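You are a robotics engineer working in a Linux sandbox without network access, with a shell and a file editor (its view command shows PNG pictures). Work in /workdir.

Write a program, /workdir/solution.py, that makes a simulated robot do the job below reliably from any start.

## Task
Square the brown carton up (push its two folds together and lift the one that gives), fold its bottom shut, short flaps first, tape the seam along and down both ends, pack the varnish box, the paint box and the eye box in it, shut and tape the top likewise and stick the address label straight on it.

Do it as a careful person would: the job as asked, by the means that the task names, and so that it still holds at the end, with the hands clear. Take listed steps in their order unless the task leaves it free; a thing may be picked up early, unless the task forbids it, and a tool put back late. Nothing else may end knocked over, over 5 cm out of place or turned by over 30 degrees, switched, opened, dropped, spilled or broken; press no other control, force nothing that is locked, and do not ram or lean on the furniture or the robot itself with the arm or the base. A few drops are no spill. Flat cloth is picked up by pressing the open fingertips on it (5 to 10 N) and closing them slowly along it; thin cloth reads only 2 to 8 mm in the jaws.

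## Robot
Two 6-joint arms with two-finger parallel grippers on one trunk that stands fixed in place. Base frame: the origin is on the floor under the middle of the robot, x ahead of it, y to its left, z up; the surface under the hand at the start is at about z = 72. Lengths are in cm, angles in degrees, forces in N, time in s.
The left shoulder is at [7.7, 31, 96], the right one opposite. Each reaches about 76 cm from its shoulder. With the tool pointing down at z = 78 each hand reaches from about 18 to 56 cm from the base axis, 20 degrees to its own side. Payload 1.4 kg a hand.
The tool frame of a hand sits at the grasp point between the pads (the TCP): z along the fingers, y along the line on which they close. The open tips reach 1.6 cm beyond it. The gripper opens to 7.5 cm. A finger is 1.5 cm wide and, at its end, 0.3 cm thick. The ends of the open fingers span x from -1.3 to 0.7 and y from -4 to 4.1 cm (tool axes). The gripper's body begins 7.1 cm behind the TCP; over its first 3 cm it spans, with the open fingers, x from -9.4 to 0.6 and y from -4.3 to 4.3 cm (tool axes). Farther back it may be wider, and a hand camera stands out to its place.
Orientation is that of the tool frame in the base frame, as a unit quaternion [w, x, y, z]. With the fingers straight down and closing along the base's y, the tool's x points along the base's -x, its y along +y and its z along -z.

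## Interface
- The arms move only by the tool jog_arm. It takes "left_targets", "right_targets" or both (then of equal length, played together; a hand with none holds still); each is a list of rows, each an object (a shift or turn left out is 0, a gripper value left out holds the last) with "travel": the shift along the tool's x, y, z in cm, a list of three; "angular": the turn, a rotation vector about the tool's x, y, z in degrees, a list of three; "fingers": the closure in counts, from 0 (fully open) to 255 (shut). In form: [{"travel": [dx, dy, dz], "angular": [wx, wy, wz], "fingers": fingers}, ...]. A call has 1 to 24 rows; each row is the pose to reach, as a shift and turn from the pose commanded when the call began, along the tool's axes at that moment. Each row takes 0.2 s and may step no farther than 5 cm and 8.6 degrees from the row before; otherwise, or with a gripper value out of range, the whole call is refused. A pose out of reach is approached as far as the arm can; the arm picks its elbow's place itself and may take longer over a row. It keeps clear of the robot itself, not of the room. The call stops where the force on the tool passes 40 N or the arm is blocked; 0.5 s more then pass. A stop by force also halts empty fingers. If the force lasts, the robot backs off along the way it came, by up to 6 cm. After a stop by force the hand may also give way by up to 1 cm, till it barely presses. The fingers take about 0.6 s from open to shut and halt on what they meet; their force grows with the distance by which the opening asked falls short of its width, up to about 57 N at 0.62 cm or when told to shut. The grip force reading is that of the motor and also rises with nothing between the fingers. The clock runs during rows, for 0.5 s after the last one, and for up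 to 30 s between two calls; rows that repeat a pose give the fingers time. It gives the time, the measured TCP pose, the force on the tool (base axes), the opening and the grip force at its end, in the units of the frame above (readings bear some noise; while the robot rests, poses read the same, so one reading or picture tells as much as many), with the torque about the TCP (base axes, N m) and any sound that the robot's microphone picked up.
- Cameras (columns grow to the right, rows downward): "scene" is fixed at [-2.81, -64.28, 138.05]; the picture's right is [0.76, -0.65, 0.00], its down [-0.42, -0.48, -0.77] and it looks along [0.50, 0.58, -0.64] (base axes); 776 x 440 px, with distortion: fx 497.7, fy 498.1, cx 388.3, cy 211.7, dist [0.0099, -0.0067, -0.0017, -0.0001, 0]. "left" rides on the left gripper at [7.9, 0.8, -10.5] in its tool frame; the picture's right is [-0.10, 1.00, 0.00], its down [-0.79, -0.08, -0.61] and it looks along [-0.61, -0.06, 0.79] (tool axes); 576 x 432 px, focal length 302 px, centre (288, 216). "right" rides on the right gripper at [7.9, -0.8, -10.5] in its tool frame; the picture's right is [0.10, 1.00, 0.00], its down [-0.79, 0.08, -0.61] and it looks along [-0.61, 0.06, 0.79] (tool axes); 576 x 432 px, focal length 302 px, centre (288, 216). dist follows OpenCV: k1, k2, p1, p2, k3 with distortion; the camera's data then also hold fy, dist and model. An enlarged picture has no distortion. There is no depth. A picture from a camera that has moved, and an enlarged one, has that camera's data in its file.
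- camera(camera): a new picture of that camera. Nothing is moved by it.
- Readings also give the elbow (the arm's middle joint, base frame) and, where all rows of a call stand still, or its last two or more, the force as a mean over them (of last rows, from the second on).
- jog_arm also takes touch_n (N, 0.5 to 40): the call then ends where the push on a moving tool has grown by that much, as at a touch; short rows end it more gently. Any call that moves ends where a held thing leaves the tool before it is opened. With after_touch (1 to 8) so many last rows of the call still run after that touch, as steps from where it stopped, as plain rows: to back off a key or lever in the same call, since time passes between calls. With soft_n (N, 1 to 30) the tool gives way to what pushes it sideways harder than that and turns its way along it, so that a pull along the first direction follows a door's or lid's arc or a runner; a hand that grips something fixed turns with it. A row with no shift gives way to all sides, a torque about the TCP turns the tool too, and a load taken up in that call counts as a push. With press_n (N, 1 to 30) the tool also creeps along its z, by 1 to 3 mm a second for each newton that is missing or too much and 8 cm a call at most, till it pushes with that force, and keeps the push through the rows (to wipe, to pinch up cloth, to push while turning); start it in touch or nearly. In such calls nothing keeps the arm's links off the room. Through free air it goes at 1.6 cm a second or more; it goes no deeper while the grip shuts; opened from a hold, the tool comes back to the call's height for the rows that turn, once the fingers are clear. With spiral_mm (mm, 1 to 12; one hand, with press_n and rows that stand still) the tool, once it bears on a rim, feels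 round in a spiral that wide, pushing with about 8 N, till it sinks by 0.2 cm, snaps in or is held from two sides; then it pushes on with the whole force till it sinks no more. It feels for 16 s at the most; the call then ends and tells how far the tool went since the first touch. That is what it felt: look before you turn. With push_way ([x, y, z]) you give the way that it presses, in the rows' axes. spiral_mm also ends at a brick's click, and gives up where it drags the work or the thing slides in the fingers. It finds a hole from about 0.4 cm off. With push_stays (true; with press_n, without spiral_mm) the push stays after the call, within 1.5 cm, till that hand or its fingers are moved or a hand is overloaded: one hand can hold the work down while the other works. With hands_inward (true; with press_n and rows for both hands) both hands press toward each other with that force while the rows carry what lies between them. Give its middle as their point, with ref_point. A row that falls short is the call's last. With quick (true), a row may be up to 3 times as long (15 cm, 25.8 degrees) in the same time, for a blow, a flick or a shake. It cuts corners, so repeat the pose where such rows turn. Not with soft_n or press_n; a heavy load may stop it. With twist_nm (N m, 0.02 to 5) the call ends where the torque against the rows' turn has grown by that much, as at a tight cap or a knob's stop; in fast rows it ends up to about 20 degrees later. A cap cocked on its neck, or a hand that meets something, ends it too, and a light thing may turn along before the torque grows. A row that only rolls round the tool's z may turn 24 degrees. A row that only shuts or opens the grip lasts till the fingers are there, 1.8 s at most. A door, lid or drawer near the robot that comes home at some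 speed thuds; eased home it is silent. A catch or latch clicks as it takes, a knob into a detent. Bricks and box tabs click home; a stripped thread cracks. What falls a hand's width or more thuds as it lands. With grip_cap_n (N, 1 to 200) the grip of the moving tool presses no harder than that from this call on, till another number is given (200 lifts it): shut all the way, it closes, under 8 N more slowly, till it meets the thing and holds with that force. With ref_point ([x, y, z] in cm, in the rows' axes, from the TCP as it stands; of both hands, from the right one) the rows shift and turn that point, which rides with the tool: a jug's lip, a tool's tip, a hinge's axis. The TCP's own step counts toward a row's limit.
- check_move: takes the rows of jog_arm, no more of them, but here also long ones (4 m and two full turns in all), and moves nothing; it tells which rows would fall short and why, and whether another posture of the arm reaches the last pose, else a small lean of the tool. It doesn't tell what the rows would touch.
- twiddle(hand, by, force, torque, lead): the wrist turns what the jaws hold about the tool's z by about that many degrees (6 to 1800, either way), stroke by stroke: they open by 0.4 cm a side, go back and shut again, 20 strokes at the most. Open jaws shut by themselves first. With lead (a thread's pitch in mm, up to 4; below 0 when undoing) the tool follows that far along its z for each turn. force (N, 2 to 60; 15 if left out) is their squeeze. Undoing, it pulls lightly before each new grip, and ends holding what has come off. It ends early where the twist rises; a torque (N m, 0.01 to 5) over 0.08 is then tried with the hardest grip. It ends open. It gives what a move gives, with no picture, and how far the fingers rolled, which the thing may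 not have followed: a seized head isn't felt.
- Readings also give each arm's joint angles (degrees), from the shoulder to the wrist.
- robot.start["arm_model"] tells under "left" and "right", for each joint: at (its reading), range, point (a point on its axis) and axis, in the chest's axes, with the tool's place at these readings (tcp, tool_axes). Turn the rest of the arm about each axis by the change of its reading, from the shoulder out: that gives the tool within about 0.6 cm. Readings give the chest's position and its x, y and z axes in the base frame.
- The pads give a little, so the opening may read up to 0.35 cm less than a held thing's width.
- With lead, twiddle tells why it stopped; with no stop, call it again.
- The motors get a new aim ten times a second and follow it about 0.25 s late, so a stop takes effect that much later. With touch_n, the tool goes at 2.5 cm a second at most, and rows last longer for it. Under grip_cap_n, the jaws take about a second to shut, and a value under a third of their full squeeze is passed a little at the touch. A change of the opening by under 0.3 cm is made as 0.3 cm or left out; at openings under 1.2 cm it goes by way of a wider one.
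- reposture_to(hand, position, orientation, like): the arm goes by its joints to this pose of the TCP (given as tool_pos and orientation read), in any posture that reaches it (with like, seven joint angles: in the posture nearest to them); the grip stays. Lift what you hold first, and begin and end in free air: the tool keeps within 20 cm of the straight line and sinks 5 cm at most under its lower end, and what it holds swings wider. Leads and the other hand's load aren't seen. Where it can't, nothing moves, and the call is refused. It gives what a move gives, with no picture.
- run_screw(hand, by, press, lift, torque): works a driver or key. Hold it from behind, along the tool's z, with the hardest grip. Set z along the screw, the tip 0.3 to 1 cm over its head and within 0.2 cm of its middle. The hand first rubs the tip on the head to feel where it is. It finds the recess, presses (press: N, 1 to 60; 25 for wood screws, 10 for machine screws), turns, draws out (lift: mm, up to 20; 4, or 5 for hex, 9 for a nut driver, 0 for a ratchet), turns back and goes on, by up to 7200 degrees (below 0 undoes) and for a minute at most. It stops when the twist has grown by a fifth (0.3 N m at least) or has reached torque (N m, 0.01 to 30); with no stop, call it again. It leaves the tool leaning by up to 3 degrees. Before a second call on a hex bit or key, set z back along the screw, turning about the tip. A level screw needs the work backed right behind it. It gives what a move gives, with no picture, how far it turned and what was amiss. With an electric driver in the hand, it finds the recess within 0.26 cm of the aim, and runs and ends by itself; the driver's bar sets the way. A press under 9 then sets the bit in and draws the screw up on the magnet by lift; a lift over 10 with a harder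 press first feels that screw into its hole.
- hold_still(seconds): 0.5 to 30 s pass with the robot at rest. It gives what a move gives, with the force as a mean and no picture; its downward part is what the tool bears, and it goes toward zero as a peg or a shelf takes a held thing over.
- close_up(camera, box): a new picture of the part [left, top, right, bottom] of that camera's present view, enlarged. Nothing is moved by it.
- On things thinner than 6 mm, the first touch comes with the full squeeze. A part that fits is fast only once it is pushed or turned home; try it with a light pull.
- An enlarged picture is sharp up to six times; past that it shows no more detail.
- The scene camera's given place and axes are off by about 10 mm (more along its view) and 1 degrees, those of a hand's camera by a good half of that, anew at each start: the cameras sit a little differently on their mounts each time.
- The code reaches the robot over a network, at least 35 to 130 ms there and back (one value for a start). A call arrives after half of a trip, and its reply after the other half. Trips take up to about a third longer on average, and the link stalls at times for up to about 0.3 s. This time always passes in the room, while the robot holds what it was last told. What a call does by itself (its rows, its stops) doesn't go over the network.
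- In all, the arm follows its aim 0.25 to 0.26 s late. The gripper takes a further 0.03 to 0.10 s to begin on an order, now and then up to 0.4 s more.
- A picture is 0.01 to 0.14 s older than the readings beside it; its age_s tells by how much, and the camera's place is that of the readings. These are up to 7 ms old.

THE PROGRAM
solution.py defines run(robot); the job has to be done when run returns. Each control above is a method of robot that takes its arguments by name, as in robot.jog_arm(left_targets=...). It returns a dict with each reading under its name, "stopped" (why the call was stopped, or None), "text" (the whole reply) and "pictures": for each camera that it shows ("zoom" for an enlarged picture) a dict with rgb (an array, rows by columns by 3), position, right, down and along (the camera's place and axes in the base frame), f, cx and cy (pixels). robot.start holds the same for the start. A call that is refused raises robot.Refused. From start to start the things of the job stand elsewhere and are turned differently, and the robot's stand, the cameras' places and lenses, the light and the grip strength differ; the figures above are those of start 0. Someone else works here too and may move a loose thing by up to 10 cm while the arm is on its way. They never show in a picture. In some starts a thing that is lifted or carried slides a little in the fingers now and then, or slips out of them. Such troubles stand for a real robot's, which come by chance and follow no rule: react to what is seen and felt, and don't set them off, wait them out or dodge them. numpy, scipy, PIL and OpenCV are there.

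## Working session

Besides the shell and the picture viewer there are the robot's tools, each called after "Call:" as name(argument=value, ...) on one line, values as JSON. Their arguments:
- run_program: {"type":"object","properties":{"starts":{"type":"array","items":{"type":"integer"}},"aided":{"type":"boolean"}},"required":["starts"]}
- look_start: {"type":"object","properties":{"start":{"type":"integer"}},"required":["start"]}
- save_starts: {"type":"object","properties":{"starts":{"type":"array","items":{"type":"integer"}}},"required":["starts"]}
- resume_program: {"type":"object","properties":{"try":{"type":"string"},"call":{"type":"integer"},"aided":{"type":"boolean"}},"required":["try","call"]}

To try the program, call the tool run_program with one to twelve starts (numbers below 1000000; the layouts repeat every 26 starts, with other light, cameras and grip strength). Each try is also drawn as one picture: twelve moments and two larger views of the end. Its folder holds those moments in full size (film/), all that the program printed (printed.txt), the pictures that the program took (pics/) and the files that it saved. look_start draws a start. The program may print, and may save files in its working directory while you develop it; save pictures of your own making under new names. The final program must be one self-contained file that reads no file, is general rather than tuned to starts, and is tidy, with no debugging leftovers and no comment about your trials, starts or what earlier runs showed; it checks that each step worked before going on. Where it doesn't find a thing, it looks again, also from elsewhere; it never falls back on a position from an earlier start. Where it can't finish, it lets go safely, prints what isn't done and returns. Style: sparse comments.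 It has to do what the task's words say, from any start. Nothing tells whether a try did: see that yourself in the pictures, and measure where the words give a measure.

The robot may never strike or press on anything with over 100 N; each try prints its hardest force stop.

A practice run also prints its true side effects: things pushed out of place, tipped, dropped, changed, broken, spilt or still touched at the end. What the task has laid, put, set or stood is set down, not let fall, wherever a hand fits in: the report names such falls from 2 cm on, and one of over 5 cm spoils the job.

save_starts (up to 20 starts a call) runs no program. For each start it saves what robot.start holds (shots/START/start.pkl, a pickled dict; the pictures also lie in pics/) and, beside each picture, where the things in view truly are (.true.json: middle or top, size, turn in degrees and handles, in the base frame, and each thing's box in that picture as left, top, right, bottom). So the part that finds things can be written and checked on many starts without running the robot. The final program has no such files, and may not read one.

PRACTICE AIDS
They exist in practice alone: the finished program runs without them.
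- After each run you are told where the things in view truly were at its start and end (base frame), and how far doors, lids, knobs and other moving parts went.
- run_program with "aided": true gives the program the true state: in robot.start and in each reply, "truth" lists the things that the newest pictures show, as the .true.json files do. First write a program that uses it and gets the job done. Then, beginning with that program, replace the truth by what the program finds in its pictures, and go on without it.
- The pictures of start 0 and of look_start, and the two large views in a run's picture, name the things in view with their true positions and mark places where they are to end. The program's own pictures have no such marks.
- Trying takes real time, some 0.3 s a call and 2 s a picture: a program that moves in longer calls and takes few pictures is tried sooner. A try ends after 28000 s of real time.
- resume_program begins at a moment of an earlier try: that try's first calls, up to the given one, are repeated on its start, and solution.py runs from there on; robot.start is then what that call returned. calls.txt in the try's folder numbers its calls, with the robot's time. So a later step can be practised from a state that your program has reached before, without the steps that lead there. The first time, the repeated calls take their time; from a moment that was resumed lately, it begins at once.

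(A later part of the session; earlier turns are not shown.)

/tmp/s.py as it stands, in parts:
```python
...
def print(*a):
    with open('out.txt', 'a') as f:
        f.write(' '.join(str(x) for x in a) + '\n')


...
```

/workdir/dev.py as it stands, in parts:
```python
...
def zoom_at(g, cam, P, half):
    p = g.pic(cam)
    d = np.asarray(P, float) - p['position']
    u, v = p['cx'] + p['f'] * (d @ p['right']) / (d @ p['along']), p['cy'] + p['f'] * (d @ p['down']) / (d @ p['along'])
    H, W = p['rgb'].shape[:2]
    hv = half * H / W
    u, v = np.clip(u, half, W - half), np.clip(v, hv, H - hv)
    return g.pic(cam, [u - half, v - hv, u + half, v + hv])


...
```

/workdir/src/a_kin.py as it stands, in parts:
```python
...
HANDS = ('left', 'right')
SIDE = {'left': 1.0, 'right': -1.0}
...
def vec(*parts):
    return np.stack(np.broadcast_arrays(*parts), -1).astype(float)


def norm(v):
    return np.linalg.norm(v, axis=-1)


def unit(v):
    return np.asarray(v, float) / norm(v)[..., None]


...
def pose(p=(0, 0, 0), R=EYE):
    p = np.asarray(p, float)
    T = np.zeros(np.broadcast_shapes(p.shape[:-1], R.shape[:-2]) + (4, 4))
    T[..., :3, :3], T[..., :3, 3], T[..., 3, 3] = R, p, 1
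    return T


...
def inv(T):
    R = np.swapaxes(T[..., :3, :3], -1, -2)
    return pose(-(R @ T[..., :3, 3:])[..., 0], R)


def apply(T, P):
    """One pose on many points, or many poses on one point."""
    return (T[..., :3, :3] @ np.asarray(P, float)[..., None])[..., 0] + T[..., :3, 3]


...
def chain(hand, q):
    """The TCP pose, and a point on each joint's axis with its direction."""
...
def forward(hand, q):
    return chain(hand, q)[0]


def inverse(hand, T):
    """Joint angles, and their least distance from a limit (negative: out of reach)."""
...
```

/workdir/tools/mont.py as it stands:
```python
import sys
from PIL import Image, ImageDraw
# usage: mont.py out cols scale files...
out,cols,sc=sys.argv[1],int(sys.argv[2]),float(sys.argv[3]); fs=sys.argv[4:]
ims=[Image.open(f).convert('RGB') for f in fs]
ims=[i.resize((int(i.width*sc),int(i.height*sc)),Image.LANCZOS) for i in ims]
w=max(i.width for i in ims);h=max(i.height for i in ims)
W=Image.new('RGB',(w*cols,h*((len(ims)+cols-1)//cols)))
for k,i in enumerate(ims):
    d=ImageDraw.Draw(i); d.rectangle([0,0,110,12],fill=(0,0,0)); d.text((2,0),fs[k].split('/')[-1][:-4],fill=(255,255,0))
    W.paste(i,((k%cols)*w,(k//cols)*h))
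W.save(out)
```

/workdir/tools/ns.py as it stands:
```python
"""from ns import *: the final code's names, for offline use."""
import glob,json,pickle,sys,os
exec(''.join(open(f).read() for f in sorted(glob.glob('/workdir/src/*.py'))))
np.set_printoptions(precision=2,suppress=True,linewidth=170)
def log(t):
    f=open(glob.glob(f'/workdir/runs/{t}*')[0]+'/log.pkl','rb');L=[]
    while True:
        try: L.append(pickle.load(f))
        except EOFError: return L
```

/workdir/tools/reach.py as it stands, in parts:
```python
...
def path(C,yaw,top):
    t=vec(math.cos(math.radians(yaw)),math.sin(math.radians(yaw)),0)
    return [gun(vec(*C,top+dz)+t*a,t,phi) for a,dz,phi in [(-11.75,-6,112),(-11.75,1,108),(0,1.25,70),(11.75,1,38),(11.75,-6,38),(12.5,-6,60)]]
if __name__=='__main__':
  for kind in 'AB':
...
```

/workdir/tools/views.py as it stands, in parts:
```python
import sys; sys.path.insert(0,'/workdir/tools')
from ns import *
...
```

Call:
run_program(starts=[26,27,29,33,38,46], aided=true)

```text
start 26: the program ran to its end; ended at 96 s after 58 calls; force stops 0; side effects: none; picture: runs/055_start26/film.png
truly, at the start (base frame, cm): varnish box middle [35.7, 7.6, 74.1], turned 95.0 degrees; brown carton inside top [41.3, -13.8, 79.8], turned -122.0 degrees; paint box middle [46.1, 8.4, 73.6], turned 126.0 degrees; eye box middle [44.6, 21.1, 73.4], turned 63.0 degrees; address label middle [59.6, 5.0, 79.5], turned -77.0 degrees; gift tray middle [25.3, 55.0, 73.7], turned -90.0 degrees; brown carton back bottom flap middle [29.6, -24.2, 73.1], turned to 0.0 degrees (shut 90.0, open 0.0); brown carton front bottom flap middle [37.5, -11.4, 72.2], turned to 0.0 degrees (shut 90.0, open 0.0); brown carton left bottom flap middle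 [39.4, -9.1, 72.8], turned to 0.0 degrees (shut 90.0, open 0.0); brown carton right bottom flap middle [28.4, -27.0, 72.4], turned to -0.0 degrees (shut 90.0, open 0.0); folded yellow t-shirt middle [46.5, 54.5, 75.0], turned -89.0 degrees; brown carton back wall middle [37.2, -28.9, 73.1], turned to 178.0 degrees (shut 90.0, open 0.0); folded blue t-shirt middle [45.7, 54.9, 73.0], turned -91.0 degrees; brown carton left wall middle [46.6, -13.5, 72.8], turned to 2.0 degrees (shut 90.0, open 0.0); brown carton right wall middle [35.6, -31.4, 72.4], turned to 2.0 degrees (shut 90.0, open 0.0); brown carton back top flap middle [44.8, -33.5, 73.1], turned to 0.0 degrees (shut 90.0, open 0.0)
truly, at the end (base frame, cm): varnish box middle [35.7, 7.6, 74.1], turned 95.0 degrees; paint box middle [46.1, 8.4, 73.6], turned 126.0 degrees; eye box middle [44.6, 21.1, 73.4], turned 63.0 degrees; address label middle [59.6, 5.0, 79.5], turned -77.0 degrees; gift tray middle [25.3, 55.0, 73.7], turned -90.0 degrees; brown carton right bottom flap middle [28.4, -27.0, 72.4], turned to -0.0 degrees (shut 90.0, open 0.0); brown carton right wall middle [35.6, -31.4, 72.4], turned to 2.0 degrees (shut 90.0, open 0.0); brown carton back bottom flap middle [29.6, -24.2, 73.1], turned to 0.0 degrees (shut 90.0, open 0.0); brown carton back wall middle [37.2, -28.9, 73.1], turned to 178.0 degrees (shut 90.0, open 0.0); brown carton right top flap middle [42.9, -35.9, 72.4], turned to -0.0 degrees (shut 90.0, open 0.0); brown carton back top flap middle [44.8, -33.5, 73.1], turned to 0.0 degrees (shut 90.0, open 0.0); folded yellow t-shirt middle [46.5, 54.5, 75.0], turned -89.0 degrees; folded blue t-shirt middle [45.7, 54.9, 73.0], turned -91.0 degrees; red tape gun middle [47.5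, -59.6, 74.9], turned -11.0 degrees
truly, parts that move: brown carton back bottom flap turns from 90 (shut) to 0 (open) degrees: 0 at the start, 0 to 0 on the way, 0 at the end; brown carton front bottom flap turns from 90 (shut) to 0 (open) degrees: 0 at the start, 0 to 0 on the way, 0 at the end; brown carton left bottom flap turns from 90 (shut) to 0 (open) degrees: 0 at the start, 0 to 0 on the way, 0 at the end; brown carton right bottom flap turns from 90 (shut) to 0 (open) degrees: -0 at the start, -0 to -0 on the way, -0 at the end; brown carton back wall turns from 90 (shut) to 0 (open) degrees: 178 at the start, 178 to 178 on the way, 178 at the end; brown carton left wall turns from 90 (shut) to 0 (open) degrees: 2 at the start, 2 to 2 on the way, 2 at the end; brown carton right wall turns from 90 (shut) to 0 (open) degrees: 2 at the start, 2 to 2 on the way, 2 at the end; brown carton back top flap turns from 90 (shut) to 0 (open) degrees: 0 at the start, 0 to 0 on the way, 0 at the end

start 27: the program ran to its end; ended at 97 s after 58 calls; force stops 0; side effects: none; picture: runs/055_start27/film.png
truly, at the start (base frame, cm): varnish box middle [46.6, 15.1, 74.1], turned 96.0 degrees; brown carton inside top [29.1, -14.9, 79.8], turned -90.0 degrees; paint box middle [28.1, 20.5, 73.6], turned -146.0 degrees; eye box middle [33.0, 0.7, 73.4], turned 19.0 degrees; address label middle [57.1, 8.2, 79.5], turned -68.0 degrees; brown carton left wall middle [33.6, -11.9, 72.8], turned to 2.0 degrees (shut 90.0, open 0.0); brown carton left top flap middle [42.1, -11.9, 72.8], turned to 0.0 degrees (shut 90.0, open 0.0); brown carton front top flap middle [42.4, -15.0, 72.2], turned to 0.0 degrees (shut 90.0, open 0.0); brown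 carton back wall middle [33.4, -29.9, 73.1], turned to 178.0 degrees (shut 90.0, open 0.0); brown carton left bottom flap middle [25.1, -11.8, 72.8], turned to 0.0 degrees (shut 90.0, open 0.0); brown carton front bottom flap middle [24.7, -14.8, 72.2], turned to 0.0 degrees (shut 90.0, open 0.0); brown carton back top flap middle [42.3, -29.9, 73.1], turned to 0.0 degrees (shut 90.0, open 0.0); brown carton back bottom flap middle [24.6, -29.8, 73.1], turned to 0.0 degrees (shut 90.0, open 0.0); brown carton right wall middle [33.4, -32.9, 72.4], turned to 2.0 degrees (shut 90.0, open 0.0); gift tray middle [20.3, 60.0, 73.7], turned -90.0 degrees; brown carton right top flap middle [41.9, -33.0, 72.4], turned to -0.0 degrees (shut 90.0, open 0.0)
truly, at the end (base frame, cm): varnish box middle [46.6, 15.1, 74.1], turned 96.0 degrees; brown carton inside top [29.1, -14.9, 79.8], turned -90.0 degrees; eye box middle [33.0, 0.7, 73.4], turned 19.0 degrees; address label middle [57.1, 8.2, 79.5], turned -68.0 degrees; brown carton right bottom flap middle [24.9, -32.8, 72.4], turned to -0.0 degrees (shut 90.0, open 0.0); brown carton back bottom flap middle [24.6, -29.8, 73.1], turned to 0.0 degrees (shut 90.0, open 0.0); brown carton right wall middle [33.4, -32.9, 72.4], turned to 2.0 degrees (shut 90.0, open 0.0); brown carton back wall middle [33.4, -29.9, 73.1], turned to 178.0 degrees (shut 90.0, open 0.0); gift tray middle [20.3, 60.0, 73.7], turned -90.0 degrees; brown carton right top flap middle [41.9, -33.0, 72.4], turned to -0.0 degrees (shut 90.0, open 0.0); brown carton back top flap middle [42.3, -29.9, 73.1], turned to 0.0 degrees (shut 90.0, open 0.0); folded yellow t-shirt middle [41.5, 59.5, 75.0], turned -89.0 degrees; folded blue t-shirt middle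 [40.7, 59.9, 73.0], turned -91.0 degrees; brown carton front bottom flap middle [24.7, -14.8, 72.2], turned to 0.0 degrees (shut 90.0, open 0.0); red tape gun middle [46.7, -57.3, 74.9], turned 6.0 degrees; brown carton left bottom flap middle [25.1, -11.8, 72.8], turned to 0.0 degrees (shut 90.0, open 0.0)
truly, parts that move: brown carton left wall turns from 90 (shut) to 0 (open) degrees: 2 at the start, 2 to 2 on the way, 2 at the end; brown carton left top flap turns from 90 (shut) to 0 (open) degrees: 0 at the start, 0 to 0 on the way, 0 at the end; brown carton front top flap turns from 90 (shut) to 0 (open) degrees: 0 at the start, 0 to 0 on the way, 0 at the end; brown carton back wall turns from 90 (shut) to 0 (open) degrees: 178 at the start, 178 to 178 on the way, 178 at the end; brown carton left bottom flap turns from 90 (shut) to 0 (open) degrees: 0 at the start, 0 to 0 on the way, 0 at the end; brown carton front bottom flap turns from 90 (shut) to 0 (open) degrees: 0 at the start, 0 to 0 on the way, 0 at the end; brown carton back top flap turns from 90 (shut) to 0 (open) degrees: 0 at the start, 0 to 0 on the way, 0 at the end; brown carton back bottom flap turns from 90 (shut) to 0 (open) degrees: 0 at the start, 0 to 0 on the way, 0 at the end

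start 29: the program ran to its end; ended at 99 s after 58 calls; force stops 0; side effects: none; picture: runs/055_start29/film.png
truly, at the start (base frame, cm): brown carton middle [43.1, -11.7, 72.2], turned -78.0 degrees; varnish box middle [52.0, 23.8, 74.1], turned -13.0 degrees; brown carton inside top [38.8, -12.6, 79.8], turned -78.0 degrees; paint box middle [53.9, 9.9, 73.6], turned -84.0 degrees; eye box middle [62.4, 6.1, 73.4], turned -154.0 degrees; address label middle [64.3, 18.5, 79.5], turned -91.0 degrees; brown carton left bottom flap middle [34.2, -10.5, 72.8], turned to 0.0 degrees (shut 90.0, open 0.0); brown carton front bottom flap middle [34.4, -13.5, 72.2], turned to 0.0 degrees (shut 90.0, open 0.0); brown carton left wall middle [42.5, -8.8, 72.8], turned to 2.0 degrees (shut 90.0, open 0.0); brown carton back bottom flap middle [37.5, -28.2, 73.1], turned to 0.0 degrees (shut 90.0, open 0.0); brown carton back wall middle [46.2, -26.4, 73.1], turned to 178.0 degrees (shut 90.0, open 0.0); brown carton left top flap middle [50.8, -7.0, 72.8], turned to 0.0 degrees (shut 90.0, open 0.0); brown carton front top flap middle [51.8, -9.9, 72.2], turned to 0.0 degrees (shut 90.0, open 0.0); brown carton back top flap middle [54.9, -24.5, 73.1], turned to 0.0 degrees (shut 90.0, open 0.0); gift tray middle [30.3, 65.0, 73.7], turned -90.0 degrees; folded yellow t-shirt middle [51.5, 64.5, 75.0], turned -89.0 degrees
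truly, at the end (base frame, cm): brown carton middle [43.1, -11.7, 72.2], turned -78.0 degrees; varnish box middle [52.0, 23.8, 74.1], turned -13.0 degrees; brown carton inside top [38.8, -12.6, 79.8], turned -78.0 degrees; paint box middle [53.9, 9.9, 73.6], turned -84.0 degrees; eye box middle [62.4, 6.1, 73.4], turned -154.0 degrees; address label middle [64.3, 18.5, 79.5], turned -91.0 degrees; brown carton back bottom flap middle [37.5, -28.2, 73.1], turned to 0.0 degrees (shut 90.0, open 0.0); gift tray middle [30.3, 65.0, 73.7], turned -90.0 degrees; brown carton back wall middle [46.2, -26.4, 73.1], turned to 178.0 degrees (shut 90.0, open 0.0); brown carton front bottom flap middle [34.4, -13.5, 72.2], turned to 0.0 degrees (shut 90.0, open 0.0); red tape gun middle [52.6, -54.1, 74.9], turned 10.0 degrees
truly, parts that move: brown carton left bottom flap turns from 90 (shut) to 0 (open) degrees: 0 at the start, 0 to 0 on the way, 0 at the end; brown carton front bottom flap turns from 90 (shut) to 0 (open) degrees: 0 at the start, 0 to 0 on the way, 0 at the end; brown carton left wall turns from 90 (shut) to 0 (open) degrees: 2 at the start, 2 to 2 on the way, 2 at the end; brown carton back bottom flap turns from 90 (shut) to 0 (open) degrees: 0 at the start, 0 to 0 on the way, 0 at the end; brown carton back wall turns from 90 (shut) to 0 (open) degrees: 178 at the start, 178 to 178 on the way, 178 at the end; brown carton left top flap turns from 90 (shut) to 0 (open) degrees: 0 at the start, 0 to 0 on the way, 0 at the end; brown carton front top flap turns from 90 (shut) to 0 (open) degrees: 0 at the start, 0 to 0 on the way, 0 at the end; brown carton back top flap turns from 90 (shut) to 0 (open) degrees: 0 at the start, 0 to 0 on the way, 0 at the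 end

start 33: the program ran to its end; ended at 99 s after 58 calls; force stops 0; side effects: none; picture: runs/055_start33/film.png
truly, at the start (base frame, cm): brown carton middle [49.6, -18.6, 72.2], turned -88.0 degrees; varnish box middle [41.1, 1.8, 74.1], turned -89.0 degrees; brown carton inside top [45.1, -18.8, 79.8], turned -88.0 degrees; paint box middle [59.0, 24.7, 73.6], turned -7.0 degrees; eye box middle [46.8, 11.5, 73.4], turned 164.0 degrees; address label middle [60.9, 11.3, 79.5], turned -119.0 degrees; brown carton left bottom flap middle [41.0, -16.0, 72.8], turned to 0.0 degrees (shut 90.0, open 0.0); brown carton front bottom flap middle [40.7, -19.0, 72.2], turned to 0.0 degrees (shut 90.0, open 0.0); brown carton left wall middle [49.5, -15.6, 72.8], turned to 2.0 degrees (shut 90.0, open 0.0); brown carton back bottom flap middle [41.3, -34.0, 73.1], turned to 0.0 degrees (shut 90.0, open 0.0); gift tray middle [35.3, 60.0, 73.7], turned -90.0 degrees; brown carton back wall middle [50.2, -33.6, 73.1], turned to 178.0 degrees (shut 90.0, open 0.0); brown carton left top flap middle [57.9, -15.2, 72.8], turned to 0.0 degrees (shut 90.0, open 0.0); brown carton front top flap middle [58.5, -18.2, 72.2], turned to 0.0 degrees (shut 90.0, open 0.0); brown carton back top flap middle [59.1, -33.2, 73.1], turned to 0.0 degrees (shut 90.0, open 0.0); folded yellow t-shirt middle [56.5, 59.5, 75.0], turned -89.0 degrees
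truly, at the end (base frame, cm): brown carton middle [49.6, -18.6, 72.2], turned -88.0 degrees; varnish box middle [41.1, 1.8, 74.1], turned -89.0 degrees; brown carton inside top [45.1, -18.8, 79.8], turned -88.0 degrees; paint box middle [59.0, 24.7, 73.6], turned -7.0 degrees; eye box middle [46.8, 11.5, 73.4], turned 164.0 degrees; address label middle [60.9, 11.3, 79.5], turned -119.0 degrees; brown carton back bottom flap middle [41.3, -34.0, 73.1], turned to 0.0 degrees (shut 90.0, open 0.0); brown carton right bottom flap middle [41.9, -37.0, 72.4], turned to -0.0 degrees (shut 90.0, open 0.0); gift tray middle [35.3, 60.0, 73.7], turned -90.0 degrees; brown carton back wall middle [50.2, -33.6, 73.1], turned to 178.0 degrees (shut 90.0, open 0.0); brown carton front bottom flap middle [40.7, -19.0, 72.2], turned to 0.0 degrees (shut 90.0, open 0.0); brown carton left bottom flap middle [41.0, -16.0, 72.8], turned to 0.0 degrees (shut 90.0, open 0.0)
truly, parts that move: brown carton left bottom flap turns from 90 (shut) to 0 (open) degrees: 0 at the start, 0 to 0 on the way, 0 at the end; brown carton front bottom flap turns from 90 (shut) to 0 (open) degrees: 0 at the start, 0 to 0 on the way, 0 at the end; brown carton left wall turns from 90 (shut) to 0 (open) degrees: 2 at the start, 2 to 2 on the way, 2 at the end; brown carton back bottom flap turns from 90 (shut) to 0 (open) degrees: 0 at the start, 0 to 0 on the way, 0 at the end; brown carton back wall turns from 90 (shut) to 0 (open) degrees: 178 at the start, 178 to 178 on the way, 178 at the end; brown carton left top flap turns from 90 (shut) to 0 (open) degrees: 0 at the start, 0 to 0 on the way, 0 at the end; brown carton front top flap turns from 90 (shut) to 0 (open) degrees: 0 at the start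, 0 to 0 on the way, 0 at the end; brown carton back top flap turns from 90 (shut) to 0 (open) degrees: 0 at the start, 0 to 0 on the way, 0 at the end

start 38: the program ran to its end; ended at 103 s after 58 calls; force stops 0; side effects: none; picture: runs/055_start38/film.png
truly, at the start (base frame, cm): brown carton middle [43.1, -21.8, 72.2], turned -89.0 degrees; varnish box middle [35.6, 11.2, 74.1], turned 140.0 degrees; brown carton inside top [38.7, -21.8, 79.8], turned -89.0 degrees; paint box middle [40.3, -2.4, 73.6], turned -154.0 degrees; eye box middle [38.3, 23.2, 73.4], turned 108.0 degrees; address label middle [60.3, 7.0, 79.5], turned -90.0 degrees; brown carton left bottom flap middle [34.6, -18.9, 72.8], turned to 0.0 degrees (shut 90.0, open 0.0); brown carton front bottom flap middle [34.3, -21.9, 72.2], turned to 0.0 degrees (shut 90.0, open 0.0); brown carton left wall middle [43.1, -18.7, 72.8], turned to 2.0 degrees (shut 90.0, open 0.0); brown carton back bottom flap middle [34.5, -36.9, 73.1], turned to 0.0 degrees (shut 90.0, open 0.0); brown carton back wall middle [43.3, -36.7, 73.1], turned to 178.0 degrees (shut 90.0, open 0.0); brown carton left top flap middle [51.6, -18.6, 72.8], turned to 0.0 degrees (shut 90.0, open 0.0); brown carton right bottom flap middle [34.9, -39.9, 72.4], turned to -0.0 degrees (shut 90.0, open 0.0); brown carton front top flap middle [52.0, -21.6, 72.2], turned to 0.0 degrees (shut 90.0, open 0.0); brown carton right wall middle [43.4, -39.8, 72.4], turned to 2.0 degrees (shut 90.0, open 0.0); brown carton back top flap middle [52.2, -36.6, 73.1], turned to 0.0 degrees (shut 90.0, open 0.0)
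truly, at the end (base frame, cm): varnish box middle [35.6, 11.2, 74.1], turned 140.0 degrees; brown carton inside top [38.7, -21.8, 79.8], turned -89.0 degrees; paint box middle [40.3, -2.4, 73.6], turned -154.0 degrees; eye box middle [38.3, 23.2, 73.4], turned 108.0 degrees; address label middle [60.3, 7.0, 79.5], turned -90.0 degrees; gift tray middle [30.3, 55.0, 73.7], turned -90.0 degrees; brown carton back bottom flap middle [34.5, -36.9, 73.1], turned to 0.0 degrees (shut 90.0, open 0.0); brown carton right bottom flap middle [34.9, -39.9, 72.4], turned to -0.0 degrees (shut 90.0, open 0.0); brown carton back wall middle [43.3, -36.7, 73.1], turned to 178.0 degrees (shut 90.0, open 0.0); brown carton right wall middle [43.4, -39.8, 72.4], turned to 2.0 degrees (shut 90.0, open 0.0); brown carton front bottom flap middle [34.3, -21.9, 72.2], turned to 0.0 degrees (shut 90.0, open 0.0); brown carton left bottom flap middle [34.6, -18.9, 72.8], turned to 0.0 degrees (shut 90.0, open 0.0); folded yellow t-shirt middle [51.5, 54.5, 75.0], turned -89.0 degrees; folded blue t-shirt middle [50.7, 54.9, 73.0], turned -91.0 degrees; brown carton right top flap middle [51.9, -39.6, 72.4], turned to -0.0 degrees (shut 90.0, open 0.0); brown carton back top flap middle [52.2, -36.6, 73.1], turned to 0.0 degrees (shut 90.0, open 0.0)
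truly, parts that move: brown carton left bottom flap turns from 90 (shut) to 0 (open) degrees: 0 at the start, 0 to 0 on the way, 0 at the end; brown carton front bottom flap turns from 90 (shut) to 0 (open) degrees: 0 at the start, 0 to 0 on the way, 0 at the end; brown carton left wall turns from 90 (shut) to 0 (open) degrees: 2 at the start, 2 to 2 on the way, 2 at the end; brown carton back bottom flap turns from 90 (shut) to 0 (open) degrees: 0 at the start, 0 to 0 on the way, 0 at the end; brown carton back wall turns from 90 (shut) to 0 (open) degrees: 178 at the start, 178 to 178 on the way, 178 at the end; brown carton left top flap turns from 90 (shut) to 0 (open) degrees: 0 at the start, 0 to 0 on the way, 0 at the end; brown carton right bottom flap turns from 90 (shut) to 0 (open) degrees: -0 at the start, -0 to -0 on the way, -0 at the end; brown carton front top flap turns from 90 (shut) to 0 (open) degrees: 0 at the start, 0 to 0 on the way, 0 at the end

start 46: the program ran to its end; ended at 98 s after 58 calls; force stops 0; side effects: none; picture: runs/055_start46/film.png
truly, at the start (base frame, cm): brown carton middle [42.6, -10.4, 72.2], turned -77.0 degrees; varnish box middle [39.9, 21.1, 74.1], turned -48.0 degrees; brown carton inside top [38.2, -11.4, 79.8], turned -77.0 degrees; paint box middle [59.2, 30.7, 73.6], turned -127.0 degrees; eye box middle [49.0, 9.4, 73.4], turned -17.0 degrees; address label middle [67.5, 13.2, 79.5], turned -78.0 degrees; brown carton left bottom flap middle [33.6, -9.4, 72.8], turned to 0.0 degrees (shut 90.0, open 0.0); brown carton front bottom flap middle [33.9, -12.4, 72.2], turned to 0.0 degrees (shut 90.0, open 0.0); brown carton left wall middle [41.9, -7.4, 72.8], turned to 2.0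 degrees (shut 90.0, open 0.0); brown carton back bottom flap middle [37.3, -27.0, 73.1], turned to 0.0 degrees (shut 90.0, open 0.0); brown carton back wall middle [46.0, -25.0, 73.1], turned to 178.0 degrees (shut 90.0, open 0.0); brown carton right bottom flap middle [38.4, -29.8, 72.4], turned to -0.0 degrees (shut 90.0, open 0.0); brown carton left top flap middle [50.2, -5.5, 72.8], turned to 0.0 degrees (shut 90.0, open 0.0); brown carton front top flap middle [51.2, -8.4, 72.2], turned to 0.0 degrees (shut 90.0, open 0.0); brown carton right wall middle [46.7, -27.9, 72.4], turned to 2.0 degrees (shut 90.0, open 0.0); brown carton back top flap middle [54.6, -23.0, 73.1], turned to 0.0 degrees (shut 90.0, open 0.0)
truly, at the end (base frame, cm): varnish box middle [39.9, 21.1, 74.1], turned -48.0 degrees; brown carton inside top [38.2, -11.4, 79.8], turned -77.0 degrees; paint box middle [59.2, 30.7, 73.6], turned -127.0 degrees; eye box middle [49.0, 9.4, 73.4], turned -17.0 degrees; address label middle [67.5, 13.2, 79.5], turned -78.0 degrees; brown carton right bottom flap middle [38.4, -29.8, 72.4], turned to -0.0 degrees (shut 90.0, open 0.0); brown carton back bottom flap middle [37.3, -27.0, 73.1], turned to 0.0 degrees (shut 90.0, open 0.0); gift tray middle [30.3, 65.0, 73.7], turned -90.0 degrees; brown carton right wall middle [46.7, -27.9, 72.4], turned to 2.0 degrees (shut 90.0, open 0.0); brown carton back wall middle [46.0, -25.0, 73.1], turned to 178.0 degrees (shut 90.0, open 0.0)
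truly, parts that move: brown carton left bottom flap turns from 90 (shut) to 0 (open) degrees: 0 at the start, 0 to 0 on the way, 0 at the end; brown carton front bottom flap turns from 90 (shut) to 0 (open) degrees: 0 at the start, 0 to 0 on the way, 0 at the end; brown carton left wall turns from 90 (shut) to 0 (open) degrees: 2 at the start, 2 to 2 on the way, 2 at the end; brown carton back bottom flap turns from 90 (shut) to 0 (open) degrees: 0 at the start, 0 to 0 on the way, 0 at the end; brown carton back wall turns from 90 (shut) to 0 (open) degrees: 178 at the start, 178 to 178 on the way, 178 at the end; brown carton right bottom flap turns from 90 (shut) to 0 (open) degrees: -0 at the start, -0 to -0 on the way, -0 at the end; brown carton left top flap turns from 90 (shut) to 0 (open) degrees: 0 at the start, 0 to 0 on the way, 0 at the end; brown carton front top flap turns from 90 (shut) to 0 (open) degrees: 0 at the start, 0 to 0 on the way, 0 at the end
```

```bash
cd /workdir && ls runs/055_start33/pics | head -8; python3 tools/mont.py /tmp/m.png 6 0.5 $(ls runs/055_start33/pics/*.png | grep -v /000_ | head -24)
```

```text
000_left.json
000_left.png
000_right.json
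000_right.png
000_scene.json
000_scene.png
002_left.json
002_left.png
```

View /tmp/m.png

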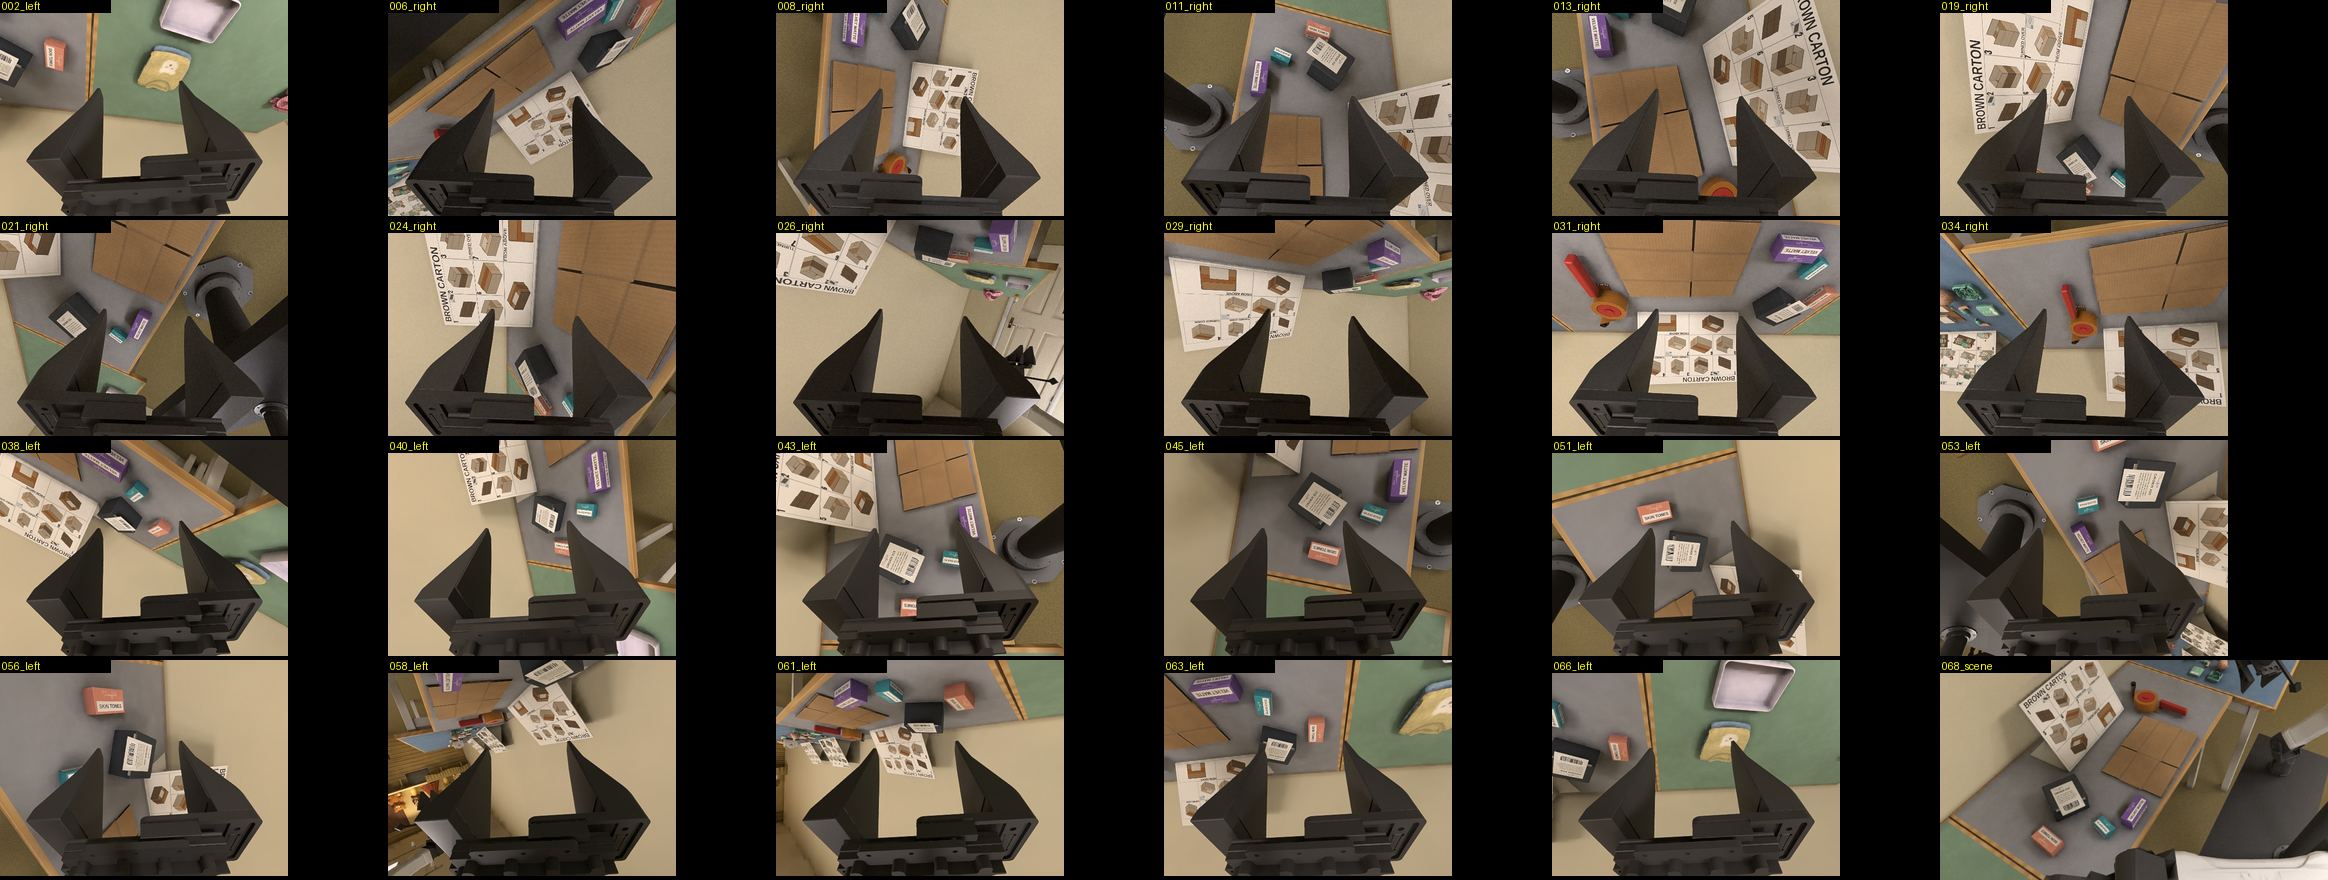

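```bash
cd /workdir && cat > /tmp/ba.py <<'E'
import sys,time; sys.path.insert(0,'/workdir/tools')
from ns import *
from scipy.sparse import coo_matrix
from scipy.sparse.csgraph import connected_components
def load(run):
    d=glob.glob(f'/workdir/runs/{run}*')[0];V=[]
    fs=sorted(f for f in glob.glob(d+'/pics/*.png') if '/000_' not in f)
    L=[e for e in log(run) if e['pics']]
    assert len(fs)==len(L),(len(fs),len(L))
    for f,e in zip(fs,L):
        cam,p=next(iter(e['pics'].items()));im=cv2.imread(f)[:,:,::-1].copy()
        if 'dist' in p:
            K=np.array([[p['f'],0,p['cx']-.5],[0,p['fy'],p['cy']-.5],[0,0,1]]);K2=K.copy();K2[1,1]=p['f'];im=cv2.undistort(im,K,np.array(p['dist']),None,K2)
        V.append(dict(cam='scene' if cam=='zoom' else cam,zoom=cam=='zoom',rgb=im,f=p['f'],c=vec(p['cx'],p['cy']),C=pose(p['position'],Rotation.from_matrix(np.array([p['right'],p['down'],p['along']]).T).as_matrix()),at={h:e['arms'][h]['at'] for h in HANDS},truth=e['r'].get('truth')))
    return V
OWN=np.array([(0,432),(40,290),(195,165),(220,170),(225,330),(345,300),(350,150),(380,155),(545,280),(576,432)])
def feats(v):
    m=np.full(v['rgb'].shape[:2],255,np.uint8)
    if v['cam']!='scene':
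        P=OWN if v['cam']=='left' else vec(576-OWN[:,0],OWN[:,1]).astype(int)
        cv2.fillPoly(m,[P],0)
    g=cv2.cvtColor(v['rgb'],cv2.COLOR_RGB2GRAY)
    k,d=cv2.SIFT_create(1500,contrastThreshold=0.02,enable_precise_upscale=True).detectAndCompute(g,m)
    xy=(np.array([p.pt for p in k])+.5-v['c'])/v['f']
    v['ray'],v['des'],v['size']=unit(np.c_[xy,np.ones(len(xy))]),np.sqrt(d/d.sum(1,keepdims=True)),np.array([p.size for p in k])
def motion(x): return pose(x[:3],Rotation.from_rotvec(x[3:],degrees=True).as_matrix())
def gravity(h,q):
    T,at,ways=chain(h,q)
    m=[(1.3,(at[...,1,:]+at[...,2,:])/2,2),(1.0,(at[...,2,:]+at[...,3,:])/2,3),(0.5,at[...,3,:],3),(0.45,at[...,4,:],5),(0.75,apply(T,vec(-3,0,-9.5)),6)]
    return sum(-w*.0981*np.cross(ways,p[...,None,:]-at)[...,2]*(np.arange(6)<n) for w,p,n in m)
SPREAD=np.r_[np.full(6,2.5),2,2,2,1.5,1.5,1.5,.4,.4,.4,.5,.5,.5,.05,.1,.3,.3,.3,.3]
NP=len(SPREAD);G0=vec(0,.04,.12,.45,.45,.45)
def tool(h,q,x):
    S=pose(vec(6,30*SIDE[h],96));t=gravity(h,q)
    return S@motion(x[6:12])@inv(S)@forward(h,q+x[:6]+t*(G0+np.r_[0,x[18:22],x[21]])+np.tanh(t/.15)*np.r_[0,x[22],x[22],x[23],x[23],x[23]])
def cams(V,x):
    out=np.zeros((len(V),4,4))
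    for k,h in enumerate(HANDS):
        i=[j for j,v in enumerate(V) if v['cam']==h];y=x[k*NP:(k+1)*NP]
        out[i]=tool(h,np.array([V[j]['q'] for j in i]),y)@V[i[0]]['M']@motion(y[12:18])
    for j,v in enumerate(V):
        if v['cam']=='scene': out[j]=v['C']@motion(x[-6:])
    return out
def pairs(V,C,tol,ratio):
    out=[]
    for i,a in enumerate(V):
        for j,b in enumerate(V[:i]):
            t=C[i,:3,3]-C[j,:3,3]
            if norm(t)<3: continue
            ra,rb=a['ray']@C[i,:3,:3].T,b['ray']@C[j,:3,:3].T;t=unit(t)
            ok=(np.abs(unit(np.cross(t,ra))@rb.T)<tol)&((rb@t)[None]>(ra@t)[:,None]-tol)
            D=np.where(ok,2-2*a['des']@b['des'].T,4);m=D.argmin(1);k=np.arange(len(m));d1=D[k,m];back=D.argmin(0);D[k,m]=4
            k=k[(back[m]==k)&(d1<ratio**2*D.min(1))&(d1<.3)];m=m[k]
            if len(k)<10: continue
            if tol>.05:
                E,inl=cv2.findEssentialMat(a['ray'][k,:2]/a['ray'][k,2:],b['ray'][m,:2]/b['ray'][m,2:],np.eye(3),cv2.RANSAC,.999,1/302)
                if E is None or inl.sum()<12: continue
                k,m=k[inl[:,0]>0],m[inl[:,0]>0]
            out.append((i,j,k,m))
    return out
def misses(C,view,ray,track):
    r=np.einsum('nij,nj->ni',C[view,:3,:3],ray);o=C[view,:3,3];Pm=EYE-r[:,:,None]*r[:,None];w=np.ones(len(r))
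    S=coo_matrix((w,(track,np.arange(len(r))))).tocsr()
    for _ in range(2):
        A=(S@(Pm.reshape(-1,9)*w[:,None])).reshape(-1,3,3)+1e-10*EYE;b=S@(np.einsum('nij,nj->ni',Pm,o)*w[:,None])
        P=np.linalg.solve(A,b[...,None])[...,0];d=P[track]-o;w=1/np.maximum((d*d).sum(1),100)
    d=np.einsum('nji,nj->ni',C[view,:3,:3],d);z=np.maximum(d[:,2:],5)
    return (d[:,:2]/z-ray[:,:2]/ray[:,2:])*302,P
def solve(f,x,sp,scales):
    for s in scales:
        r=f(x);w=np.repeat(1/np.sqrt(1+(norm(r)/s)**2),2)/max(s,1)
        J=np.stack([(f(x+d)-r).ravel()/1e-3 for d in np.eye(len(x))*1e-3],1)*w[:,None]
        H=J.T@J+np.diag(1/sp**2);x=x-np.linalg.solve(H,J.T@(r.ravel()*w)+x/sp**2)
    return x,H
def calib(V):
    for h in HANDS:
        W=[v for v in V if v['cam']==h];Ms=np.array([inv(v['at'][h])@v['C'] for v in W]);M=pose(Ms[:,:3,3].mean(0),Rotation.from_matrix(Ms[:,:3,:3]).mean().as_matrix())
        for v in W: v['M'],v['q']=M,inverse(h,v['C']@inv(M))[0]
    for v in V: feats(v)
    sp=np.r_[SPREAD,SPREAD,1,1,1.5,1,1,1];x=0*sp
    first=np.cumsum([0]+[len(v['ray']) for v in V]);allv=np.repeat(np.arange(len(V)),np.diff(first));rays=np.concatenate([v['ray'] for v in V])
    for tol,ratio,sc in ((.25,.8,(30,15,8,4,2,1)),(.008,.8,(2,1,1,.7))):
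        Pp=pairs(V,cams(V,x),tol,ratio);a=np.concatenate([first[i]+k for i,j,k,m in Pp]);b=np.concatenate([first[j]+m for i,j,k,m in Pp])
        lab=connected_components(coo_matrix((np.ones(len(a)),(a,b)),(first[-1],)*2),directed=False)[1]
        n=np.bincount(lab);u=np.bincount(np.unique(lab*100+allv)//100)
        keep=((n==u)&(n>=(2 if tol>.05 else 3)))[lab];track=np.unique(lab[keep],return_inverse=True)[1]
        f=lambda x:misses(cams(V,x),allv[keep],rays[keep],track)[0]
        x,H=solve(f,x,sp,sc);r=norm(f(x));print(len(Pp),'obs',keep.sum(),'med %.2f'%np.median(r),'in %.2f'%(r<1.5).mean(),np.bincount(allv[keep][r<1.5],minlength=len(V)))
    return x,H,(allv[keep],rays[keep],track)
if __name__=='__main__':
  for s in sys.argv[1:]:
    t0=time.time();V=load('055_start'+s);x,H,ob=calib(V)
    print(s,'t %.0f'%(time.time()-t0));print(x[:NP]);print(x[NP:2*NP]);print(x[-6:])
    if s==sys.argv[1]: print('sd',np.sqrt(np.diag(np.linalg.inv(H)))[:NP])
    C=cams(V,x);pickle.dump((V,x,C,ob),open(f'/tmp/cal{s}.pkl','wb'))
E
python3 /tmp/ba.py 33 26 27 29 38 46
```

```text
161 obs 3267 med 0.52 in 0.79 [ 48  75 104  48 144 150  19 133  93  79 114  43 116 136 120 109  39  83  37  90  93  89  53 254 213   8  89   0]
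286 obs 1827 med 0.72 in 0.67 [ 13  23  47  20  78  97   3  86  65  30  42  24  55  59  52  34   8  33  14  19  25  37  22 152 140  14  37   3]
33 t 10
[ 0.5   0.32  0.21  1.78  1.47 -1.41  0.22 -0.74 -0.74 -0.32 -0.88 -0.18  0.32  0.78 -0.44 -0.22  0.22  0.11 -0.   -0.08 -0.48 -0.1  -0.12 -0.12]
[-0.13 -0.28 -0.45  1.93 -0.62 -0.14  0.2  -0.25 -0.96 -0.63 -1.11 -0.05 -0.2  -0.13  0.08 -0.44  0.03  0.1   0.   -0.05 -0.28 -0.25  0.13  0.12]
[-0.04 -0.08 -1.11 -0.82  0.57 -0.47]
sd [1.42 0.27 0.38 0.23 0.06 0.48 0.99 1.01 0.97 0.62 0.69 1.3  0.11 0.08 0.08 0.09 0.29 0.38 0.02 0.07 0.11 0.22 0.05 0.06]
170 obs 4021 med 0.57 in 0.77 [ 45 132 165  91 183 169  54 148 132 129 136  42 204 195 166  81  57 128  50 112 106 158  67 162   0 169   0   0]
240 obs 2311 med 0.80 in 0.67 [  8  73  76  42 107 102  12  93  70  46  43  22 112  97  95  44  24  61  19  32  30  74  20 110   9 117   0   0]
26 t 9
[-0.42 -0.32  0.5  -0.98 -0.   -1.29 -0.34  0.22 -0.14  0.02 -0.56  0.15  0.02 -0.09  0.29 -0.03  0.04  0.09  0.02 -0.11 -0.41 -0.33 -0.12  0.06]
[ 0.14  0.73 -0.56 -0.25 -2.83 -3.57  0.4   0.16 -0.01 -0.61 -0.25  0.05  0.48  0.45  1.   -0.88  0.47 -0.04 -0.03 -0.08 -0.69 -0.69 -0.05  0.09]
[ 0.05  0.03 -0.19 -0.04 -0.19  0.44]
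149 obs 2816 med 0.50 in 0.79 [ 48  87 123  74 124 101  28 121 114  84 104  41 159 122  94  74  26  86  19  48  53 111  63 173   0 118   0  22]
246 obs 1640 med 0.76 in 0.69 [  2  40  66  35  80  46  17  74  56  43  55  17  81  61  43  35   9  40  13  18  24  39   9 112   0  95   0  17]
27 t 8
[ 0.27 -0.24  0.16  0.84 -0.13  0.95  0.34  0.06 -0.46 -0.4  -0.04 -0.09  0.08 -0.07 -0.16 -0.07  0.14  0.02  0.02 -0.1  -0.15 -0.13 -0.08  0.08]
[ 0.25 -0.35 -0.3   2.09  1.06  1.58  0.66  0.15 -0.77 -0.49 -0.39  0.09  0.23  0.4   0.27 -0.33  0.07  0.03 -0.   -0.06 -0.58 -0.21  0.08  0.01]
[-0.23 -0.16 -0.63  0.62 -0.61  0.23]
164 obs 3240 med 0.50 in 0.77 [ 27  84 122  89 135 130  21 113 140  93 115  65  66 106 144  61  50 101  58  52  59  47  46 280 160  13 117   0]
261 obs 1964 med 0.82 in 0.63 [  3  37  66  40  64  66   8  58  72  42  53  34  33  70  81  17  16  34  18  28  34  19   9 164 122   9  38   0]
29 t 7
[ 0.35  1.29 -0.11  3.49  0.35 -2.68 -0.08 -0.01  0.52  0.03 -1.14 -0.12 -0.89 -0.63 -0.5   0.56 -0.08  0.44 -0.03 -0.06 -0.51 -0.12 -0.18  0.06]
[ 0.02  0.12  0.29 -0.8  -0.49  4.15 -1.32 -0.39  0.49 -0.14 -0.73  0.01  0.33 -0.07  0.98 -0.35 -0.31 -0.18 -0.02 -0.13 -0.48 -0.44  0.16  0.09]
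[-0.36  0.1   0.55 -0.52 -0.2  -0.49]
143 obs 2821 med 0.55 in 0.78 [ 48  82 123  83 168 172  47 138  79  74 136  26  73  91  70  70  21  81   8  55  54 109  42 187   0 173   0   0]
220 obs 1822 med 0.84 in 0.67 [ 16  41  61  44 108 113  16  80  53  42  66  13  42  52  36  17  11  38  13  18  15  49  21 121   0 121   1   4]
38 t 7
[-0.01  1.07 -0.39  5.54 -0.59  2.62  1.39  0.33 -0.07  0.07 -1.13  0.    0.21 -0.02 -0.95  0.17  0.43  0.1  -0.02 -0.1  -0.06 -0.05  0.02  0.2 ]
[ 0.23 -0.07  0.44 -2.71  0.71  0.65 -1.57 -0.24 -0.16 -0.07 -1.06  0.08  0.11  0.21 -0.56 -0.5   0.55  0.42 -0.   -0.21 -0.68 -0.49  0.13  0.23]
[ 0.05 -0.03 -0.1  -0.37 -0.87  0.32]
168 obs 3089 med 0.59 in 0.76 [ 58  75 122 138 135  85  55  91 113  86  94  35  94  84 105  57  67  78  42  65  76  92  66 238  14 165   0  18]
271 obs 1812 med 0.82 in 0.66 [  9  34  58  80  84  53  16  64  65  33  54  14  56  41  80   9  18  22  11  20  28  32  15 156  11 122   1   9]
46 t 8
[ 0.22 -0.14 -0.23 -3.76 -0.28  2.31 -1.38 -0.08  0.3   0.39 -0.27 -0.08  0.36 -0.03 -0.38 -0.25  0.31 -0.03  0.03 -0.1  -0.33 -0.34 -0.06  0.08]
[ 0.26 -0.71 -1.01  0.    1.26  0.84  0.29  0.26 -0.23  0.19 -0.34  0.09 -0.21  0.62  0.11 -0.23  0.22  0.29  0.02  0.11 -0.41 -0.45  0.22  0.05]
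[ 0.27  0.02  0.02 -0.39  0.36  0.39]
```

```bash
cd /workdir && cat > /tmp/b2.py <<'E'
import sys; sys.path.insert(0,'/tmp')
from ba import *
for s in sys.argv[1:]:
    V,x,C,(view,ray,track)=pickle.load(open(f'/tmp/cal{s}.pkl','rb'))
    cam=np.array([['left','right','scene'].index(v['cam']) for v in V])
    def lens(y):
        xy=ray[:,:2]/ray[:,2:];k=y.reshape(3,4)[cam[view]];xy=xy+k[:,2:]*.01;xy=xy*(1+k[:,:1]*.01+k[:,1:2]*.01*(xy*xy).sum(1,keepdims=True));return unit(np.c_[xy,np.ones(len(xy))])
    sp=np.r_[SPREAD,SPREAD,1,1,1.5,1,1,1]
    f=lambda y:misses(cams(V,y[:-12]),view,lens(y[-12:]),track)[0]
    y,H=solve(f,np.r_[x,np.zeros(12)],np.r_[sp,np.full(12,3.)],(1,1,.7,.7));r=norm(f(y));print(s,'lens med %.2f in %.2f'%(np.median(r),(r<1.5).mean()),y[-12:]);print(y[:NP]);print(y[NP:2*NP])
    f=lambda z:misses(cams(V,y[:-12])@np.array([motion(a) for a in z[:-12].reshape(-1,6)]),view,lens(z[-12:]),track)[0]
    z,H=solve(f,np.r_[np.zeros(6*len(V)),y[-12:]],np.r_[np.full(6*len(V),.3),np.full(12,3.)],(1,.7,.7));r=norm(f(z));print('free med %.2f in %.2f'%(np.median(r),(r<1.5).mean()),z[-12:],z[:-12].reshape(-1,6).std(0))
    sz=np.concatenate([v['size'] for v in V]);allr=np.concatenate([v['ray'] for v in V])
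    from scipy.spatial import cKDTree
    sz=sz[cKDTree(allr).query(ray)[1]]
    print([(a,round(float(np.median(r[(sz>=a)&(sz<b)])),2),int(((sz>=a)&(sz<b)).sum())) for a,b in((0,2.5),(2.5,4),(4,7),(7,12),(12,99))])
E
python3 /tmp/b2.py 33 38 29
```

```text
33 lens med 0.68 in 0.68 [-0.75  0.13 -0.18 -0.01 -1.01 -0.15 -0.57 -0.03 -0.89 -0.24 -0.52  0.05]
[ 0.52  0.37  0.16  1.83  1.49 -1.4   0.44 -0.95 -1.09 -0.37 -0.91 -0.19  0.36  0.82 -0.69 -0.15  0.25  0.12  0.01 -0.08 -0.4  -0.   -0.14 -0.12]
[-0.17 -0.5   0.    1.74 -0.58 -0.23  0.5  -0.22 -1.16 -0.5  -1.04 -0.06 -0.1  -0.1  -0.36 -0.4   0.12  0.13  0.03 -0.07 -0.19 -0.11  0.13  0.13]
free med 0.54 in 0.70 [-1.05  0.09 -0.25 -0.14 -1.1  -0.42 -0.38 -0.06 -1.19 -0.66 -0.65  0.04] [0.06 0.07 0.05 0.07 0.06 0.07]
[(0, 0.58, 624), (2.5, 0.36, 480), (4, 0.53, 309), (7, 0.57, 182), (12, 0.88, 232)]
38 lens med 0.76 in 0.67 [-0.39 -0.14 -0.05  0.35 -0.57  0.68 -0.59 -0.35 -2.42 -2.86 -1.23  0.05]
[-0.25  1.03 -0.56  5.59 -0.53  2.67  1.12  0.71 -0.47  0.04 -0.65  0.09  0.21 -0.08 -1.07  0.27  0.44  0.1  -0.   -0.08  0.02 -0.07  0.01  0.21]
[ 0.6  -0.4   0.73 -2.66  0.72  0.64 -1.39  0.31 -0.67 -0.   -0.79  0.22  0.19  0.26 -0.56 -0.61  0.68  0.48  0.03 -0.23 -0.69 -0.41  0.15  0.25]
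free med 0.50 in 0.69 [-0.92 -0.25 -0.2   0.16 -0.72  0.12 -0.18 -0.4  -2.68 -3.05 -1.09  0.06] [0.09 0.06 0.09 0.06 0.08 0.11]
[(0, 0.58, 545), (2.5, 0.36, 478), (4, 0.5, 418), (7, 0.63, 208), (12, 0.59, 173)]
29 lens med 0.82 in 0.63 [-1.21  0.4  -1.08 -0.38 -1.42 -0.43  0.01  0.13 -3.72 -0.23 -0.79  1.08]
[ 0.35  1.23 -0.32  3.72  0.25 -2.6   0.35 -0.9  -0.48  0.38 -0.82 -0.13 -0.62 -0.52 -0.88  0.48  0.17  0.51 -0.02 -0.08 -0.39 -0.04 -0.1   0.09]
[ 0.01 -0.3   0.45 -0.81 -0.47  4.03 -0.76 -1.05 -0.9   0.37 -0.47  0.    0.24 -0.03  0.32 -0.25 -0.29 -0.13  0.03 -0.1  -0.33 -0.19  0.13  0.09]
free med 0.66 in 0.65 [-1.47 -0.08 -0.94 -0.43 -1.51 -0.86  0.03  0.01 -3.9  -1.1  -0.84  1.06] [0.06 0.06 0.07 0.05 0.07 0.07]
[(0, 0.75, 571), (2.5, 0.52, 497), (4, 0.54, 360), (7, 0.85, 234), (12, 0.86, 302)]
```

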